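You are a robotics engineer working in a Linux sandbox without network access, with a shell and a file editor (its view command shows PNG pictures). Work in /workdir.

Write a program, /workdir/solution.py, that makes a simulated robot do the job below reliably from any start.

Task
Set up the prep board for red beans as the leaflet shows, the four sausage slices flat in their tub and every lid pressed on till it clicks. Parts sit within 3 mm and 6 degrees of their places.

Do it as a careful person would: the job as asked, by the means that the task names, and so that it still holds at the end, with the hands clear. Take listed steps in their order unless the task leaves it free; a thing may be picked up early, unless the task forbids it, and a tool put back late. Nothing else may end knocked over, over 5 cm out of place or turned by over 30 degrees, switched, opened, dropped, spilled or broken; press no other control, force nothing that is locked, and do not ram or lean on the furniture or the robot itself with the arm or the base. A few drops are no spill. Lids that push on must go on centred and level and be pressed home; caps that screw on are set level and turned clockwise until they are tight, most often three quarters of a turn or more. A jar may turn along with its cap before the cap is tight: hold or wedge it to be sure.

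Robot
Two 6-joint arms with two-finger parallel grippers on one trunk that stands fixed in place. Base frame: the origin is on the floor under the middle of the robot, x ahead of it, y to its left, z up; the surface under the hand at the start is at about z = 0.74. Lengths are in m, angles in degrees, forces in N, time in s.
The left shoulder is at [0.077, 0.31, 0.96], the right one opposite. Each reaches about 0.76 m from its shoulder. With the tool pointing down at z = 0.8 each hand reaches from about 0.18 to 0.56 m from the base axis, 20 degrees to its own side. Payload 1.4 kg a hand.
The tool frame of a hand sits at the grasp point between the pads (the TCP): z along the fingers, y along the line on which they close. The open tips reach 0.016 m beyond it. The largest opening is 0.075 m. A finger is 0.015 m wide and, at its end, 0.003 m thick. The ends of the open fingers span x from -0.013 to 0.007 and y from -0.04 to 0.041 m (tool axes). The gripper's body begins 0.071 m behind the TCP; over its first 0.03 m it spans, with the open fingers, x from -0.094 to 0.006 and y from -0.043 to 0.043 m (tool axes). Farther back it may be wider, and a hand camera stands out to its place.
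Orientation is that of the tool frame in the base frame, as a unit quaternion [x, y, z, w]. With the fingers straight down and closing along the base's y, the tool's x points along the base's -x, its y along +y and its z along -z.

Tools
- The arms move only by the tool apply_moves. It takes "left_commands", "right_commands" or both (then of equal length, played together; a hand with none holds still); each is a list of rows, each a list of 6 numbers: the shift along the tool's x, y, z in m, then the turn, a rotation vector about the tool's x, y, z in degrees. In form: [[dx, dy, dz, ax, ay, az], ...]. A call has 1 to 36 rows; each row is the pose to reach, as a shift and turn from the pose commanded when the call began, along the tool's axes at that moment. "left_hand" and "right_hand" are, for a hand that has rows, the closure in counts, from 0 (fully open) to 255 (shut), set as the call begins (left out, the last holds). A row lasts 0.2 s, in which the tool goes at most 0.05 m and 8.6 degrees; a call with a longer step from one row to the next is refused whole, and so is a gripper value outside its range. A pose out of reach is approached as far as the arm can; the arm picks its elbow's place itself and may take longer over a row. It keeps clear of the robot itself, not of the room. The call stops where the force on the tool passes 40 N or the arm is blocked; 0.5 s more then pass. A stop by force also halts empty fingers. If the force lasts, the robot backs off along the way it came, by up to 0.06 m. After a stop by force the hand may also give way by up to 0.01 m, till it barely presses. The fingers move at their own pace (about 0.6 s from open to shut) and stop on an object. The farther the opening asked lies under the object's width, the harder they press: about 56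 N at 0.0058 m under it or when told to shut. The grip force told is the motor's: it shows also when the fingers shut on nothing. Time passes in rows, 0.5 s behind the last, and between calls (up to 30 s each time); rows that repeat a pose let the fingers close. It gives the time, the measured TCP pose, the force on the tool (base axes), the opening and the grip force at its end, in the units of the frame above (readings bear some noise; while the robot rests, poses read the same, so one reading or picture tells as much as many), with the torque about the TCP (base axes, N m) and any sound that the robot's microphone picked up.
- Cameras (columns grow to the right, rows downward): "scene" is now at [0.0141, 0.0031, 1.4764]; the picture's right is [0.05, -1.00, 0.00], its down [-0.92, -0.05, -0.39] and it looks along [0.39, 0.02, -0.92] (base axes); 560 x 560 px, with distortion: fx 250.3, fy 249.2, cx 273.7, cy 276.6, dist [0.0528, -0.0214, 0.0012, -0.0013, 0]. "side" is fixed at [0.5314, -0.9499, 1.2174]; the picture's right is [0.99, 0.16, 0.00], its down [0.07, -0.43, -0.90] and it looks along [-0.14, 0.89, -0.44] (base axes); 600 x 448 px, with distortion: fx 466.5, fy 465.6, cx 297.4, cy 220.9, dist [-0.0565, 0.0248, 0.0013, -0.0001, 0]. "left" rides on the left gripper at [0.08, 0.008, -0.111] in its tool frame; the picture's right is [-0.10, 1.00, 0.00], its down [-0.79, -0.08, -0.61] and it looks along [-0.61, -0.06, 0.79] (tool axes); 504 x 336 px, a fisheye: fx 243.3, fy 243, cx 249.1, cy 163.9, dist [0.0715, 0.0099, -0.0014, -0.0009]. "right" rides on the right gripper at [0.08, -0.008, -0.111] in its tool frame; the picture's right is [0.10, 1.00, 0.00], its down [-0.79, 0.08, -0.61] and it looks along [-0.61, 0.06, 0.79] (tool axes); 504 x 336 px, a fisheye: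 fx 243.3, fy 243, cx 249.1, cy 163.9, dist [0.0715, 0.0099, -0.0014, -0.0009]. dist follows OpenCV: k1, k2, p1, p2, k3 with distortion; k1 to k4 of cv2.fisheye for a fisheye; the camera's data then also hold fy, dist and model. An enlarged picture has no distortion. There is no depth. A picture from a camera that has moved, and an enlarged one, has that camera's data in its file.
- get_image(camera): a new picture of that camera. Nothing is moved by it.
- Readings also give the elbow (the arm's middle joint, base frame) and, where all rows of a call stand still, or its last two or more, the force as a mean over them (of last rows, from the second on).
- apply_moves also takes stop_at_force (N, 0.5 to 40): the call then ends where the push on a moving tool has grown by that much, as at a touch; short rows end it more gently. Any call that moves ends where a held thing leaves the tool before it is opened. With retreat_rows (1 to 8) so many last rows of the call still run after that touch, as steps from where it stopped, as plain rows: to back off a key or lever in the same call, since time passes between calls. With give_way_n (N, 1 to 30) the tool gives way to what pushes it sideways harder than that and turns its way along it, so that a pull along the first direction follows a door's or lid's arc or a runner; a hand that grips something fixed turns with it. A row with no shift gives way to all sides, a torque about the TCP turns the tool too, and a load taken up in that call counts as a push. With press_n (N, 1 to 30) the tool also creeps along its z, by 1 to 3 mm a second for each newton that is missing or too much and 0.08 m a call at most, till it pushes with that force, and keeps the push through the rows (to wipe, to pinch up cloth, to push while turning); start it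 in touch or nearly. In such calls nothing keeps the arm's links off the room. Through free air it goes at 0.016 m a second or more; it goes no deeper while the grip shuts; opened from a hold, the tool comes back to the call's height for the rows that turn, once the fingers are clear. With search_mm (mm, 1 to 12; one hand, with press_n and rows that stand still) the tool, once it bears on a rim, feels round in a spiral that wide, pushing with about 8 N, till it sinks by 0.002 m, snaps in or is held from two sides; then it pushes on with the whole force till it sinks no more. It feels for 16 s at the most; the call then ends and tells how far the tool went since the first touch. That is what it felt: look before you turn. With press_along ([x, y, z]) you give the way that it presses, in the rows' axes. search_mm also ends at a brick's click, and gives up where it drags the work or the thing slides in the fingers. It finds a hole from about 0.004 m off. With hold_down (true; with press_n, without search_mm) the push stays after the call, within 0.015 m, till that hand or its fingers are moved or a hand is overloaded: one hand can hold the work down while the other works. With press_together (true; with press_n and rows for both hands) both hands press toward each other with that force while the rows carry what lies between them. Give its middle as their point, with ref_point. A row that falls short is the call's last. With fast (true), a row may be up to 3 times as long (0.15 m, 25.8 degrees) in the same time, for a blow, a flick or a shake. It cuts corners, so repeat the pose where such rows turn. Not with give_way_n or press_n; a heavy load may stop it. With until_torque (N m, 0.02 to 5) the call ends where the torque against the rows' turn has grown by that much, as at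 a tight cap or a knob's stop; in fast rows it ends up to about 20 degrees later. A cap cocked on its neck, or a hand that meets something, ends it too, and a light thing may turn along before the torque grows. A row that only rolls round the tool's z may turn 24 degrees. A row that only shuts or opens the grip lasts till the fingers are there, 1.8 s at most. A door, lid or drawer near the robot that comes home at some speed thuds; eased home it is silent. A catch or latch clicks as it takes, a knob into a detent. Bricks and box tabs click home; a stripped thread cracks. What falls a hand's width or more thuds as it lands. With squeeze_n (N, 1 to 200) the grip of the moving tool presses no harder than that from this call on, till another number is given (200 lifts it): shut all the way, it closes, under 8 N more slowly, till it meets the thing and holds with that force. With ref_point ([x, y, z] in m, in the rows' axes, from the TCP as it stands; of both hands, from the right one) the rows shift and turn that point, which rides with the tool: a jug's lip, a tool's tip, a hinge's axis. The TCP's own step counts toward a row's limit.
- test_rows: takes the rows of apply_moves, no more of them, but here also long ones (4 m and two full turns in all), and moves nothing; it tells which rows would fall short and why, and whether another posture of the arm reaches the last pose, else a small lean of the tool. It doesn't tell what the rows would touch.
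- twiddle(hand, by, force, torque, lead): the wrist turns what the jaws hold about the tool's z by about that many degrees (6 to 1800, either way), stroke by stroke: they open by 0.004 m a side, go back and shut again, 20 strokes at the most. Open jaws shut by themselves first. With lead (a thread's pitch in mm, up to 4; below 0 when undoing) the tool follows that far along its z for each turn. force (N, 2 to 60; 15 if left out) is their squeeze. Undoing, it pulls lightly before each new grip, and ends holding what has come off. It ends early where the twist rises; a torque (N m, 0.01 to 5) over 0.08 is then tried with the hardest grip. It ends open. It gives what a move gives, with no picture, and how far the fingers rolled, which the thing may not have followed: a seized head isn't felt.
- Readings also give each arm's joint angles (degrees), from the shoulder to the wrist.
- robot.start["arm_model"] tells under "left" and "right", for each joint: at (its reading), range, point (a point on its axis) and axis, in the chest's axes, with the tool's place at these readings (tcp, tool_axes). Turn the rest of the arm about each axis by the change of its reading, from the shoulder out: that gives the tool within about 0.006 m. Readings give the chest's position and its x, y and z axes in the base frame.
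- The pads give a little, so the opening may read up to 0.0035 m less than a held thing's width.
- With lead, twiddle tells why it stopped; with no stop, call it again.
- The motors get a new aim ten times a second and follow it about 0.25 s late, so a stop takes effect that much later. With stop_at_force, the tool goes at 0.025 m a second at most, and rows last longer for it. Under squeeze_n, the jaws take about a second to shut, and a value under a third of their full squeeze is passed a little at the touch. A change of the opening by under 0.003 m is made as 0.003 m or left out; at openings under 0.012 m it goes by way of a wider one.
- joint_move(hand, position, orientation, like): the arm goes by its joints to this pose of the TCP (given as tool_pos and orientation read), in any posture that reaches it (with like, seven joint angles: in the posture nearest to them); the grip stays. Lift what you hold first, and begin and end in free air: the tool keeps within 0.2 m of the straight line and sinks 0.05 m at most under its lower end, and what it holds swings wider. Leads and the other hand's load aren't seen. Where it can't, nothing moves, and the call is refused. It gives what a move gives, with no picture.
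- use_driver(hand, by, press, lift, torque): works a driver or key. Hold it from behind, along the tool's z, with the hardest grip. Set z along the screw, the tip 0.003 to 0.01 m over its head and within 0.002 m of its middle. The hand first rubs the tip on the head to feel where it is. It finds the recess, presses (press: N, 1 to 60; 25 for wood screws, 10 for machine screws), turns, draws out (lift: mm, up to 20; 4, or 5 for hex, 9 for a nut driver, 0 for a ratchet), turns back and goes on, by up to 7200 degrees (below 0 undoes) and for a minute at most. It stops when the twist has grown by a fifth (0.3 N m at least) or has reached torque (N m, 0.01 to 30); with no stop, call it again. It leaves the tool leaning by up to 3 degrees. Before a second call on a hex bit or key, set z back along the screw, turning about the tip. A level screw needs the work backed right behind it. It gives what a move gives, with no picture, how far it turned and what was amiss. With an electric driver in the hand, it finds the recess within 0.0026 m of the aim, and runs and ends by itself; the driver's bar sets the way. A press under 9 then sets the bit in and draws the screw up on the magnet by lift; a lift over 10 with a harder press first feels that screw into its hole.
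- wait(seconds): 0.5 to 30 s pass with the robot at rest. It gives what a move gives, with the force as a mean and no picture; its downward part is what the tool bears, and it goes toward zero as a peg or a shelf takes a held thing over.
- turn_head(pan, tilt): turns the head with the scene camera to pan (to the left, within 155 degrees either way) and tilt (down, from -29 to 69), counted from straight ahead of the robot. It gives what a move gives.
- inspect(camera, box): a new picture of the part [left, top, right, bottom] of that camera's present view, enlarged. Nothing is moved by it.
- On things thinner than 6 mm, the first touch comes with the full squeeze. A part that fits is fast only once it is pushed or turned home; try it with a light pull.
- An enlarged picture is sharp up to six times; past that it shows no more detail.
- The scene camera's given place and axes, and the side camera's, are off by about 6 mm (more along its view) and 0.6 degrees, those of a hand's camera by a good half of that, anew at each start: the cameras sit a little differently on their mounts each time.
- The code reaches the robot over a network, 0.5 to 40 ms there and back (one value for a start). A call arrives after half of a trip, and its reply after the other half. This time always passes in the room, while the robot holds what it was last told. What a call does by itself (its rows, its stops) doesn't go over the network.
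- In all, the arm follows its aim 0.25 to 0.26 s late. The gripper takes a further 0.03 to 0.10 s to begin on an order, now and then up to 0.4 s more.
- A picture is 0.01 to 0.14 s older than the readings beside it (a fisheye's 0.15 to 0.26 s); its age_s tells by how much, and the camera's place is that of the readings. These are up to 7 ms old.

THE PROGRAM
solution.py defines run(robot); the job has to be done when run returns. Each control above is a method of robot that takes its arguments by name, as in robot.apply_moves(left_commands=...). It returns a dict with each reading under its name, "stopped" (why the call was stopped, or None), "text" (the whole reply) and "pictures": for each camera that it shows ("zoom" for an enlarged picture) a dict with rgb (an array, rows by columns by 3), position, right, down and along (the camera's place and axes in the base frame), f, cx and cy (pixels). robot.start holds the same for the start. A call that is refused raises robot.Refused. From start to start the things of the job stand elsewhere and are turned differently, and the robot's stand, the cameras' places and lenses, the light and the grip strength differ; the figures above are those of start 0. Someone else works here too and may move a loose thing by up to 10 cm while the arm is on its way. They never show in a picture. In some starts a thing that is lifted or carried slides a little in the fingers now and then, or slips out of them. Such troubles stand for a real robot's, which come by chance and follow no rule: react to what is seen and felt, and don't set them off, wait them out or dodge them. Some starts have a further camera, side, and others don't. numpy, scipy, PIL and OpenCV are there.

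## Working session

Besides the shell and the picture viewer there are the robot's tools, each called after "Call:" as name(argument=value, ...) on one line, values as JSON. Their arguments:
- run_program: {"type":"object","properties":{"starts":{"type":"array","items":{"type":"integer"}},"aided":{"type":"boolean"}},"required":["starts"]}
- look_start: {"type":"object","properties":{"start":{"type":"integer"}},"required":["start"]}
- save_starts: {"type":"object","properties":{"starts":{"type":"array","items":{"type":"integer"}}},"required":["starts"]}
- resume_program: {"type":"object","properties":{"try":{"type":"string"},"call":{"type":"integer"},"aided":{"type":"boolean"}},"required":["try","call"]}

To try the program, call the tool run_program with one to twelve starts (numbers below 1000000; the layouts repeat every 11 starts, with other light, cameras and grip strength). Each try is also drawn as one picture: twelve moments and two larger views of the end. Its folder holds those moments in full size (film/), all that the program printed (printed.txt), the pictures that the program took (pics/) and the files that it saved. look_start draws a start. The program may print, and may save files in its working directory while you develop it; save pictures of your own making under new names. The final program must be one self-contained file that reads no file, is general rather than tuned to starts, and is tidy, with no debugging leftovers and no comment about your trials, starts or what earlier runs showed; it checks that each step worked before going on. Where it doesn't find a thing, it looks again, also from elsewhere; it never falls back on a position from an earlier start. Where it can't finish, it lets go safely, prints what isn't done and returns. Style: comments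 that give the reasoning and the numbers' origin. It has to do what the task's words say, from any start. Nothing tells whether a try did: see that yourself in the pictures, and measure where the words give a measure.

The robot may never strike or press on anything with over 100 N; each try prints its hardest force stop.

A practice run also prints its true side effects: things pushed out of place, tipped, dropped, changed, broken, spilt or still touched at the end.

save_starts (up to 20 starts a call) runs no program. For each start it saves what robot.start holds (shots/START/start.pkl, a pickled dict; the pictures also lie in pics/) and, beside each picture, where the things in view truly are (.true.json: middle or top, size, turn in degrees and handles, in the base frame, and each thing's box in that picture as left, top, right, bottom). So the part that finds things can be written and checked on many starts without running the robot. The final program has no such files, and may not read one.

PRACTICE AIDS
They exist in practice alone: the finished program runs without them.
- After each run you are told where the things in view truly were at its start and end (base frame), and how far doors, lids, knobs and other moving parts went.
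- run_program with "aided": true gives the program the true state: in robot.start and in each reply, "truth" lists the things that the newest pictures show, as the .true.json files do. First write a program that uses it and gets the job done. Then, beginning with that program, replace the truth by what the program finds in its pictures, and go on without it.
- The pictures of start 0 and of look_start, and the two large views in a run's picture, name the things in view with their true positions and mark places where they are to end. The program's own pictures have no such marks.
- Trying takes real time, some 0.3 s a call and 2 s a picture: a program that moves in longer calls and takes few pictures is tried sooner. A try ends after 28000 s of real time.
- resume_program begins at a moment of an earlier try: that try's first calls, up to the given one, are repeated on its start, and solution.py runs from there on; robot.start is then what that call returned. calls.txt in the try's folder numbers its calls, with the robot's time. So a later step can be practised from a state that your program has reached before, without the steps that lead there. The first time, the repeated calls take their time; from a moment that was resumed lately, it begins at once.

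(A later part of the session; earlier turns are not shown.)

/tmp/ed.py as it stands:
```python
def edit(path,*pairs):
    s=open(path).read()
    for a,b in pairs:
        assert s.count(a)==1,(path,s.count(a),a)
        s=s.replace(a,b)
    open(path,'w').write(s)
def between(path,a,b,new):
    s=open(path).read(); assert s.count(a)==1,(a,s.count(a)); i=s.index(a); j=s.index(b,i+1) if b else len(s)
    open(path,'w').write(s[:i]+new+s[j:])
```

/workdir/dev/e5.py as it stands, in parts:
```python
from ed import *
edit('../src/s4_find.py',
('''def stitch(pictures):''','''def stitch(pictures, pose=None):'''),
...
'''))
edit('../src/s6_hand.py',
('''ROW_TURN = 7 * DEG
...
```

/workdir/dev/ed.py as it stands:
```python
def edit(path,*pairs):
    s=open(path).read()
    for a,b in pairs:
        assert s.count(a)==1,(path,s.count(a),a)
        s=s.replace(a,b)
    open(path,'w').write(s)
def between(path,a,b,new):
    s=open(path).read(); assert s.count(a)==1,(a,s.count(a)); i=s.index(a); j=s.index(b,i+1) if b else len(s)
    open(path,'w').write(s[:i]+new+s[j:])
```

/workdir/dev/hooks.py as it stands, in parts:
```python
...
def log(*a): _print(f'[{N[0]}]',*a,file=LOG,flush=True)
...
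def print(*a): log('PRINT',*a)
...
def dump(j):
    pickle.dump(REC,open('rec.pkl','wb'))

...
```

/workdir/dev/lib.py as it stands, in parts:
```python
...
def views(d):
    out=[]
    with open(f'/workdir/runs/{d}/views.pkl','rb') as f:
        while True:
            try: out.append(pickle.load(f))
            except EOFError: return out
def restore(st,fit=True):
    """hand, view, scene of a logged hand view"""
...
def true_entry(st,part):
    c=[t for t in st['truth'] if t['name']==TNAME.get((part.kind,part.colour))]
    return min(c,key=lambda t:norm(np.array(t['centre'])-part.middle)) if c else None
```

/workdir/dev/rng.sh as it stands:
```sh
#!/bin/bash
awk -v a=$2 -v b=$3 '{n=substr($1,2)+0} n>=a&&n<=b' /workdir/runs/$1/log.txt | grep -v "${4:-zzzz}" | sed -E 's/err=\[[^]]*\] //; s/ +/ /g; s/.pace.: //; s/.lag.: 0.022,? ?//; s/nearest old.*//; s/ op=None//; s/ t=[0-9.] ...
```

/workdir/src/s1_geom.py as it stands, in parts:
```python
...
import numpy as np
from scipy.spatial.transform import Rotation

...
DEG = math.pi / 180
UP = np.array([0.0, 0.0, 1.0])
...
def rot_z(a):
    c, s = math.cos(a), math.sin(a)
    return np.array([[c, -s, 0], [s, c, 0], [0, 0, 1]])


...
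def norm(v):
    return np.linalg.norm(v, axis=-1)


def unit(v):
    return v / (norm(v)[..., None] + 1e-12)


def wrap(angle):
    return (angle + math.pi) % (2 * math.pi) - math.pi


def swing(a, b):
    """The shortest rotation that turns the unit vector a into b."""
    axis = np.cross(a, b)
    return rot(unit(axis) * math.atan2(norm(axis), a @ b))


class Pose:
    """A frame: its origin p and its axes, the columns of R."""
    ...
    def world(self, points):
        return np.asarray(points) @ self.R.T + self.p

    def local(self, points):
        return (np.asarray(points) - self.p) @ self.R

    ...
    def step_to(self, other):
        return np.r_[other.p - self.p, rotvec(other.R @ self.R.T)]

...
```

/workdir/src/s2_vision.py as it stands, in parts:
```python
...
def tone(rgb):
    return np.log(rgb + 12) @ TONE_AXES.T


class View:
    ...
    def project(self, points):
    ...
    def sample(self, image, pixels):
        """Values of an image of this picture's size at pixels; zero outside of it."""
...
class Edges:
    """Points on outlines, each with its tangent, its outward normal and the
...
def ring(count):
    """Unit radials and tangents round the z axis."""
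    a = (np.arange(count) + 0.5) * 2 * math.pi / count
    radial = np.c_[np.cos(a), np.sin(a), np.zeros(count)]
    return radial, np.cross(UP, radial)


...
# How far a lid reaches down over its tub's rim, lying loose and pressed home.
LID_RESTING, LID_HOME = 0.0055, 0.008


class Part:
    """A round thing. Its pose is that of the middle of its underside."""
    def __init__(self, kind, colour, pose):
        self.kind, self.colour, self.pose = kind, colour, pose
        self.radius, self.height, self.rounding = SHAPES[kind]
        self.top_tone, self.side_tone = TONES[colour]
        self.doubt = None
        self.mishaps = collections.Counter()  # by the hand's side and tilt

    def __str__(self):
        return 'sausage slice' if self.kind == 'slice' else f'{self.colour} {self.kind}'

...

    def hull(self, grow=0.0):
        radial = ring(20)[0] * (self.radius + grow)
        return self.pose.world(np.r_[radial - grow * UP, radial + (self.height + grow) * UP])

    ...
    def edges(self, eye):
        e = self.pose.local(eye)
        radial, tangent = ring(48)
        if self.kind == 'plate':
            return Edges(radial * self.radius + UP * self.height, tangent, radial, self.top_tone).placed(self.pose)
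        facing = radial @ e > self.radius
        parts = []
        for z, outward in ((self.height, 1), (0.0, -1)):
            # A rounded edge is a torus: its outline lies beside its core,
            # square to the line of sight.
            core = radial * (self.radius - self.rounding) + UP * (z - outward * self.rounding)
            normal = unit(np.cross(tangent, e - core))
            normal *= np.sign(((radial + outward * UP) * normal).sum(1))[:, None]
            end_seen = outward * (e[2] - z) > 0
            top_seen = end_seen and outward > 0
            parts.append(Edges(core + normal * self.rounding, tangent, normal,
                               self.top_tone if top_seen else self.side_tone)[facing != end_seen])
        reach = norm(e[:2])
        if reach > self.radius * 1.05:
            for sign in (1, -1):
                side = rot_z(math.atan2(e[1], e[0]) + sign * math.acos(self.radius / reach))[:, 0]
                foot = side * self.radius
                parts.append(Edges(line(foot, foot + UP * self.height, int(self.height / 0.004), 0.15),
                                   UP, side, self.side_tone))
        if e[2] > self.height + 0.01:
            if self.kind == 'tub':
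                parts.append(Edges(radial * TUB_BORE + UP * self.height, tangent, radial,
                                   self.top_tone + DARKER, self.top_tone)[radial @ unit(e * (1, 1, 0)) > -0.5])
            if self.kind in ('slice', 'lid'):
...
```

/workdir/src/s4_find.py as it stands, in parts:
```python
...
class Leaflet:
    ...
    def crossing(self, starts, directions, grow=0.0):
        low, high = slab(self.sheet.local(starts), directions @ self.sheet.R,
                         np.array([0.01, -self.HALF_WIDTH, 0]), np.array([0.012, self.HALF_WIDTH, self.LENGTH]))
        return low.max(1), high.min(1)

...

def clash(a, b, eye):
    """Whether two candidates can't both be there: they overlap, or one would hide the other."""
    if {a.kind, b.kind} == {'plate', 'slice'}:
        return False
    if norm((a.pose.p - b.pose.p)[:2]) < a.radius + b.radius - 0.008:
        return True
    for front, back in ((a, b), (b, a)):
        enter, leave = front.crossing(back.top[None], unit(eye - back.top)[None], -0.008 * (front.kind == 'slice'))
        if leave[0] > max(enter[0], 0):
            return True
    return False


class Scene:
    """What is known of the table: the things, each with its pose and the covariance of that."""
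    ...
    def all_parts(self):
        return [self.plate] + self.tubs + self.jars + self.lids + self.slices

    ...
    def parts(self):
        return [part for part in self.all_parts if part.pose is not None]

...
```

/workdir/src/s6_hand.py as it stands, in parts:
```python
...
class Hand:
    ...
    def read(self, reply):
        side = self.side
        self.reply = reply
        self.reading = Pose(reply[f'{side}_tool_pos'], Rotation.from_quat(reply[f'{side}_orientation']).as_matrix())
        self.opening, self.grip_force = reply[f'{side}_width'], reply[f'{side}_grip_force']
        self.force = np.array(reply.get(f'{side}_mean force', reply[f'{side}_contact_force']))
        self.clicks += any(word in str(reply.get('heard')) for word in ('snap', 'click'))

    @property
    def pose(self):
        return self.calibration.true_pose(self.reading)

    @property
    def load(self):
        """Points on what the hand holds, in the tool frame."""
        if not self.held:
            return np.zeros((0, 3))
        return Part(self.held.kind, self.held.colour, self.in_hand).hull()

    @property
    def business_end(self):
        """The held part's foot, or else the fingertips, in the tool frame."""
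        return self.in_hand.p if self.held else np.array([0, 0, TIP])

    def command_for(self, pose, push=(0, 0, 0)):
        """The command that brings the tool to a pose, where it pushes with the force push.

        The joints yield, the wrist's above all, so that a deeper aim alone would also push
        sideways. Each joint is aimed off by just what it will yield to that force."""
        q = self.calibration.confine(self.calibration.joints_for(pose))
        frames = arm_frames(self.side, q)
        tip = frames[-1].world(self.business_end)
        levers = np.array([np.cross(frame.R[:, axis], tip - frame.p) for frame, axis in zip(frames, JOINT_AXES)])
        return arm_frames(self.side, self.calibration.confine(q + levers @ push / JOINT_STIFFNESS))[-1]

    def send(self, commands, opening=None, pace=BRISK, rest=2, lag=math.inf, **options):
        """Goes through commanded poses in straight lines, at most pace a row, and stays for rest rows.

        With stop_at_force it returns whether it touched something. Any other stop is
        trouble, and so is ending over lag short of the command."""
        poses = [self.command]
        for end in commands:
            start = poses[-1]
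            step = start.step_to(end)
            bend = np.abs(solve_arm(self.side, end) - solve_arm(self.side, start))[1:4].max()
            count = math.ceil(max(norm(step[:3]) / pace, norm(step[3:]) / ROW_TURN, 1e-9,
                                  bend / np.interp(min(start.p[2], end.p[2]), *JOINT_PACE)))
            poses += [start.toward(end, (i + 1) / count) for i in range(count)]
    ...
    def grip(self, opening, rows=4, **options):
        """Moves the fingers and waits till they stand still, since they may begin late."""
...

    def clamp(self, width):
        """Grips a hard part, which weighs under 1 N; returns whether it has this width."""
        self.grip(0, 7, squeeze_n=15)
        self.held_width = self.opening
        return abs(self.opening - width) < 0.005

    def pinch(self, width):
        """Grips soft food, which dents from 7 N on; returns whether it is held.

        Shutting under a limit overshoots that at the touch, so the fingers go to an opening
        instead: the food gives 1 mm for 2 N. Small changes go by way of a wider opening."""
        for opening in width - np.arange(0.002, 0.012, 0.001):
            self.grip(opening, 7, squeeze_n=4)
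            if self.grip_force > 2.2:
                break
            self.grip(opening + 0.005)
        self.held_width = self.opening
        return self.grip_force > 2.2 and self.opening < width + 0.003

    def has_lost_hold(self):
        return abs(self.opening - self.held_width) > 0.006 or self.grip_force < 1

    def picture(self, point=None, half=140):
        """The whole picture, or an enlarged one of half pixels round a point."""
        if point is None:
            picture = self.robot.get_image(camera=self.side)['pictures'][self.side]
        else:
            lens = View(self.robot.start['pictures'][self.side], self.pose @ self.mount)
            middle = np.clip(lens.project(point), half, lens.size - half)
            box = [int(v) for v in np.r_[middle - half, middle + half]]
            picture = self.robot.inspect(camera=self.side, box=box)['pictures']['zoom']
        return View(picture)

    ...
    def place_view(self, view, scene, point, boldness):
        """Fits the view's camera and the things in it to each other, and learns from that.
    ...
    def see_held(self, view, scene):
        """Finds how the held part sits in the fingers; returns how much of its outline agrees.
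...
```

View /workdir/pics/a.png

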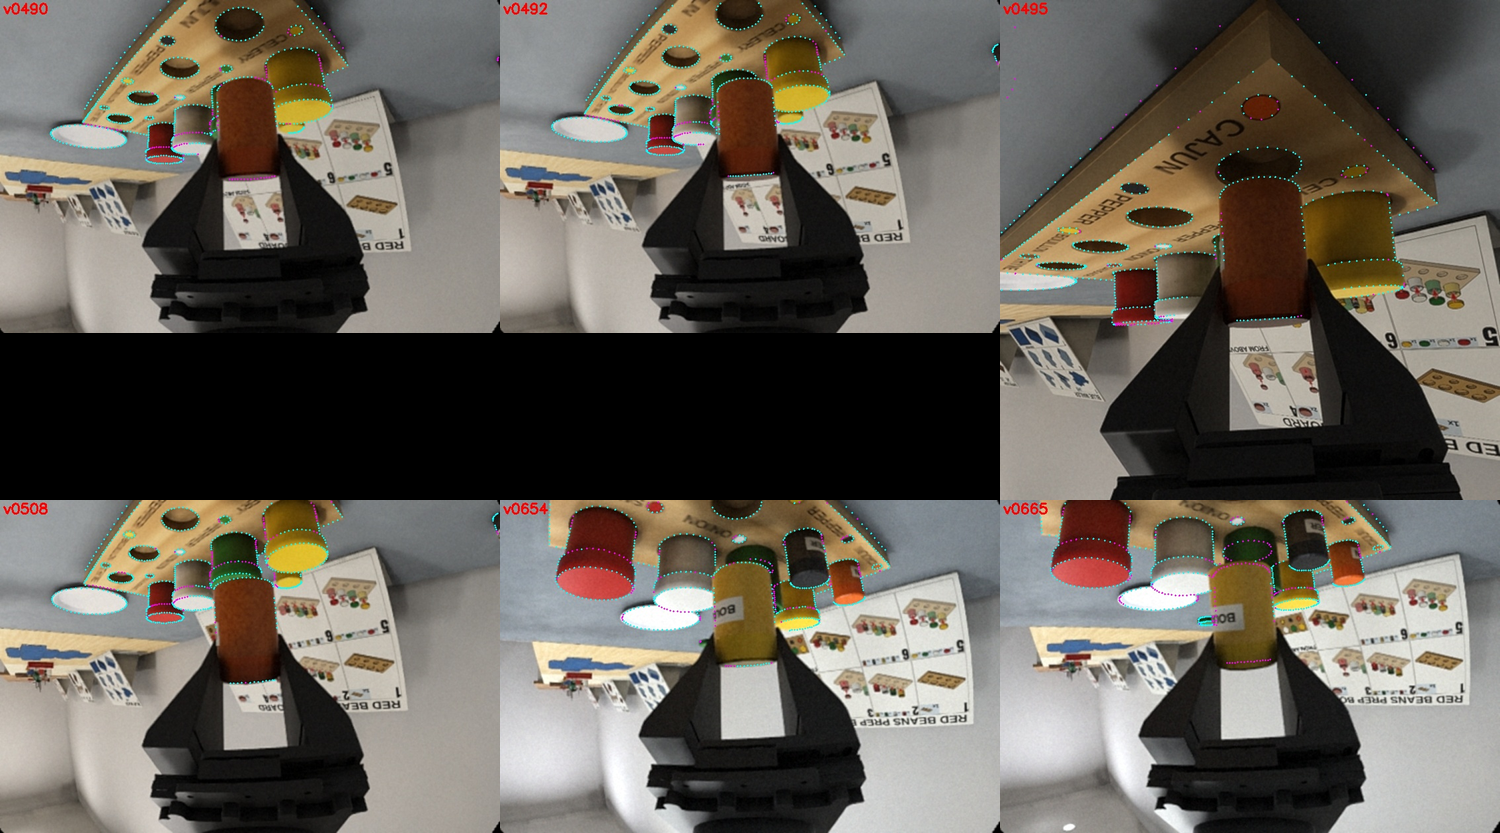

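```bash
cd /workdir
cd dev; cat > e6.py <<'E'
from ed import *
edit('../src/s1_geom.py',
('''from scipy.spatial.transform''','''from scipy import ndimage
from scipy.spatial.transform'''),
('''def swing(a, b):''','''def direction(v):
    """Where a vector points, seen from above."""
    return math.atan2(v[1], v[0])


def swing(a, b):'''))
edit('../src/s2_vision.py',
('''LID_RESTING, LID_HOME = 0.0055, 0.008
''','''LID_RESTING, LID_HOME = 0.0055, 0.008
# A jar's label covers 143 degrees of it, between 21 and 34.5 mm up; its cap begins at 42 mm.
LABEL_ARC, CAP_FROM = 143, 0.042
'''),
('''        self.doubt = None
        self.mishaps = collections.Counter()  # by the hand's side and tilt
''','''        self.doubt = None
        self.mishaps = collections.Counter()  # by the hand's side and tilt
        self.label = np.zeros(360)  # for each degree round a jar: seen labelled (1) or bare (-1)
        self.unsure = False  # whether a hand has yet to make out how it lies
'''),
('''    def hull(self, grow=0.0):''','''    @property
    def rise(self):
        """How far its middle is over its lowest point."""
        return self.radius * math.sin(self.pose.lean) + self.height / 2 * abs(math.cos(self.pose.lean))

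    @property
    def spot(self):
        """The point under its middle on whatever it rests on."""
        return self.middle - UP * self.rise

    @property
    def fallen(self):
        return self.pose.lean > 12 * DEG

    def posed(self, spot, axes):
        """Its pose when it rests on a spot with these axes."""
        return Pose(spot - Part(self.kind, self.colour, Pose(R=axes)).spot, axes)

    def resting(self, spot, axes):
        """Its pose when it stands or lies on a spot, with about these axes."""
        axis = axes[:, 2]
        level = unit(axis * ((0, 0, 1) if abs(axis[2]) > 0.7 else (1, 1, 0)))
        return self.posed(spot, swing(axis, level) @ axes)

    def label_middle(self):
        """Where the middle of a jar's label points, in its own axes, and by what angle that may be off."""
        score = ndimage.uniform_filter1d(self.label, LABEL_ARC, mode='wrap') * LABEL_ARC
        likely = ring(360)[0][score > score.max() - 1.5]
        middle = unit(likely.mean(0) + 1e-6 * likely[0])
        return middle, math.acos(np.clip((likely @ middle).min(), -1, 1))

    def hull(self, grow=0.0):'''),
('''        parts = []
        for z, outward in ((self.height, 1), (0.0, -1)):''','''        reach, parts = norm(e[:2]), []
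        for z, outward in ((self.height, 1), (0.0, -1)):'''),
('''            parts.append(Edges(core + normal * self.rounding, tangent, normal,
                               self.top_tone if top_seen else self.side_tone)[facing != end_seen])
        reach = norm(e[:2])
''','''            rim = Edges(core + normal * self.rounding, tangent, normal, self.top_tone if top_seen else self.side_tone)
            parts.append(rim[facing != end_seen])
            if top_seen and self.kind == 'jar' and e[2] - z < 0.3 * reach:
                # At a grazing angle the cap shines grey, so that its near edge is the clearer one.
                parts.append(rim[facing])
'''),
('''rot_z(math.atan2(e[1], e[0]) + sign''','''rot_z(direction(e) + sign'''))
edit('../src/s6_hand.py',
('''    def clamp(self, width):
        """Grips a hard part, which weighs under 1 N; returns whether it has this width."""
        self.grip(0, 7, squeeze_n=15)
        self.held_width = self.opening
        return abs(self.opening - width) < 0.005

''',''))
between('../src/s6_hand.py','    def pinch(self, width):','    def picture(','''    def has_lost_hold(self):
        return abs(self.opening - self.held_width) > 0.008

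''')
E
python3 e6.py; cat > b3.py <<'E'
from lib import *
for d in sys.argv[1:]:
    out=[]
    for st in views(d):
        if st['held'] is None or Scene().all_parts[st['held']].kind!='jar': continue
        h,v,sc,f=restore(st,False); f=h.place_view(v,sc,st['point'],8); ih=h.in_hand; s=h.see_held(v,sc)
        out.append(f"{st['n']}:{s:.2f}"+('S'+str((ih.step_to(h.suspected)*[1e3,1e3,1e3,57,57,57]).round()[[0,2,4]]) if h.suspected else ''))
    print(d,*out)
E
python3 b3.py 032_start50 032_start46 032_start48
```

```text
032_start50 490:0.74 492:0.74 495:0.83 504:0.38S[ 5. -9.  3.] 506:0.40S[  6. -13.   3.] 508:0.32S[  6. -12.   5.] 510:0.80 530:0.84 532:0.72 553:0.97 555:0.79 574:0.66 576:0.65
032_start46 612:0.91 614:0.65 633:0.92 636:0.88 654:0.76 656:0.75 659:0.78 665:0.49S[  7. -13.   7.] 667:0.41S[  7. -13.   6.] 669:0.49S[ 3. -2. 11.] 688:0.81 691:0.62
032_start48 550:0.94 552:0.77 571:0.87 573:0.76 591:0.94 593:0.65 612:0.74 614:0.75
```

```bash
cd /workdir/dev; cat > e7.py <<'E'
from ed import *
edit('../src/s4_find.py',
('''def clash(a, b, eye):''','''def scan_side(view, part, others, heights):
    """The colours all round a part at some heights, and how well the view shows each degree, from 0 to 1."""
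    radial = ring(360)[0]
    points = part.pose.world(radial * part.radius + np.multiply.outer(heights, UP)[:, None])
    pixels, eye = view.project(points), part.pose.local(view.pose.p) - UP * np.mean(heights)
    facing = (unit(eye * (1, 1, 0) - radial * part.radius) * radial).sum(1)
    # Two pixels to the millimetre are as good as any more.
    weight = np.clip((facing - 0.3) / 0.5, 0, 1) * min(1.0, view.focal[0] / norm(eye) / 2000)
    shown = (view.sample(view.usable, pixels) > 0.99) & (norm(eye[:2]) > 0.35 * norm(eye))
    starts = points.reshape(-1, 3)
    for other in others:
        if other is not part:
            enter, leave = other.crossing(starts, unit(view.pose.p - starts), 0.001)
            shown &= (leave < np.maximum(enter, 0.003)).reshape(shown.shape)
    return view.sample(view.smooth, pixels), weight * shown.all(0)


def read_label(view, jar, others):
    """Notes where the view shows the jar's label. It has far more blue in it than any jar above and below."""
    colours, weight = scan_side(view, jar, others, (0.017, 0.0385, 0.023, 0.0255, 0.03, 0.0325))
    blue = colours[..., 2] + 12
    ratio = blue[2:].max(0) / blue[:2].min(0)
    halfway = np.maximum(1.5, (1 + ndimage.maximum_filter1d(ratio, 15, mode='wrap')) / 2)
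    jar.label += weight * (np.sign(ratio - halfway) - jar.label)


def clash(a, b, eye):'''))
E
python3 e7.py; cat > b4.py <<'E'
from lib import *
R=[];C=collections.defaultdict(list)
for d in sys.argv[1:]:
    for st in views(d):
        S=Scene(); near=[i for i,p in enumerate(S.all_parts) if p.kind=='jar' and st['parts'][i] is not None and norm(st['parts'][i][0]-st['point'])<.12]
        if not near: continue
        h,v,sc,f=restore(st,False); f=h.place_view(v,sc,st['point'],8)
        if not f: continue
        for j in sc.jars:
            if j is h.held: continue
            if j.pose is None or f.support[j]<.6 or f.seen[j]<.5 or norm(j.pose.p-v.pose.p)>.3: continue
            t=true_entry(st,j)
            if not t or t['tilt']>3: continue
            read_label(v,j,sc.things); m,db=j.label_middle(); by=[x['yaw'] for x in st['truth'] if x['name']=='prep board']
            err=wrap(direction(j.pose.R@m)-(t['yaw']-90)*DEG)/DEG
            R.append((db/DEG,err,norm(j.pose.p-v.pose.p),v.model=='fisheye'))
            if abs(err)>db/DEG+4: print(d,st['n'],j,round(db/DEG,1),round(err,1),'dist',round(R[-1][2],2))
            col,w=scan_side(v,j,sc.things,(.0465,.038,.0095,.018)); T=tone(col)
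            if w.sum()>25: C[j.colour].append(np.r_[w@(T[0]-T[1]),w@(T[2]-T[3])]/w.sum())
R=np.array(R); pickle.dump((R,dict(C)),open('b4.pkl','wb'))
for lo,hi in ((0,2),(2,3),(3,5),(5,10),(10,30),(30,200)):
    r=R[(R[:,0]>=lo)&(R[:,0]<hi)]
    if len(r): print(lo,hi,len(r),np.percentile(abs(r[:,1]),[50,90,99]).round(1))
for k,c in C.items(): c=np.array(c); print(k,len(c),c.mean(0).round(2),c.std(0).round(2))
E
time python3 b4.py 032_start43 032_start48 032_start50 029_start11 029_start41 029_start16 | tail -40
```

```text
032_start43 506 yellow jar 2.0 35.5 dist 0.24
032_start43 526 brown jar 3.0 100.5 dist 0.29
032_start43 547 yellow jar 16.4 162.9 dist 0.29
032_start48 102 brown jar 3.0 64.5 dist 0.28
029_start41 498 black jar 3.0 70.5 dist 0.28
029_start16 129 brown jar 1.0 44.5 dist 0.15
029_start16 203 brown jar 1.0 37.5 dist 0.15
029_start16 258 brown jar 1.0 44.5 dist 0.15
0 2 20 [ 1.5 38.2 44.5]
2 3 31 [ 2.   3.5 26.2]
3 5 26 [ 1.5 34.3 93. ]
5 10 6 [3.5 3.8 4. ]
10 30 9 [ 14.5  52.6 151.9]
30 200 44 [ 33.  113.4 135.5]
orange 24 [-0.02  0.11  0.11 -0.07 -0.01 -0.03] [0.03 0.01 0.04 0.03 0.01 0.04]
yellow 18 [-0.07 -0.02  0.31 -0.07 -0.   -0.01] [0.03 0.01 0.03 0.03 0.01 0.05]
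black 16 [-0.26 -0.06 -0.12 -0.05 -0.   -0.01] [0.03 0.01 0.02 0.03 0.   0.01]
brown 28 [-0.11  0.1   0.03 -0.1  -0.   -0.01] [0.03 0.01 0.03 0.05 0.01 0.03]
real	0m38.474s
user	1m14.920s
sys	0m0.884s
```

```bash
cd /workdir; wc -l src/*.py; cat src/s1_geom.py
```

```text
   104 src/s1_geom.py
   513 src/s2_vision.py
   203 src/s3_arm.py
   353 src/s4_find.py
   404 src/s5_plan.py
   268 src/s6_hand.py
   414 src/s7_job.py
  2259 total
import collections
import copy
import functools
import itertools
import math

import cv2
import numpy as np
from scipy import ndimage
from scipy.spatial.transform import Rotation

# ---------------------------------------------------------------------------
# Geometry
# ---------------------------------------------------------------------------

DEG = math.pi / 180
UP = np.array([0.0, 0.0, 1.0])
TABLE_Z = 0.74


def rot_x(a):
    c, s = math.cos(a), math.sin(a)
    return np.array([[1, 0, 0], [0, c, -s], [0, s, c]])


def rot_y(a):
    c, s = math.cos(a), math.sin(a)
    return np.array([[c, 0, s], [0, 1, 0], [-s, 0, c]])


def rot_z(a):
    c, s = math.cos(a), math.sin(a)
    return np.array([[c, -s, 0], [s, c, 0], [0, 0, 1]])


def rot(vector):
    return cv2.Rodrigues(np.asarray(vector, float))[0]


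def rotvec(matrix):
    return Rotation.from_matrix(matrix).as_rotvec()


def norm(v):
    return np.linalg.norm(v, axis=-1)


def unit(v):
    return v / (norm(v)[..., None] + 1e-12)


def wrap(angle):
    return (angle + math.pi) % (2 * math.pi) - math.pi


def direction(v):
    """Where a vector points, seen from above."""
    return math.atan2(v[1], v[0])


def swing(a, b):
    """The shortest rotation that turns the unit vector a into b."""
    axis = np.cross(a, b)
    return rot(unit(axis) * math.atan2(norm(axis), a @ b))


class Pose:
    """A frame: its origin p and its axes, the columns of R."""

    def __init__(self, p=(0, 0, 0), R=None):
        self.p = np.array(p, float)
        self.R = np.eye(3) if R is None else np.array(R, float)

    def __matmul__(self, other):
        return Pose(self.p + self.R @ other.p, self.R @ other.R)

    def inverse(self):
        return Pose(-self.R.T @ self.p, self.R.T)

    def world(self, points):
        return np.asarray(points) @ self.R.T + self.p

    def local(self, points):
        return (np.asarray(points) - self.p) @ self.R

    def shifted(self, shift):
        return Pose(self.p + shift, self.R)

    def nudged(self, step):
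        """Shifted by step[:3] and turned about its origin by step[3:], in the outer axes."""
        return Pose(self.p + step[:3], rot(step[3:]) @ self.R)

    def step_to(self, other):
        return np.r_[other.p - self.p, rotvec(other.R @ self.R.T)]

    def toward(self, other, share):
        return self.nudged(self.step_to(other) * share)

    @property
    def lean(self):
        """The angle between its z axis and the vertical."""
        return math.acos(min(1.0, max(-1.0, self.R[2, 2])))
```

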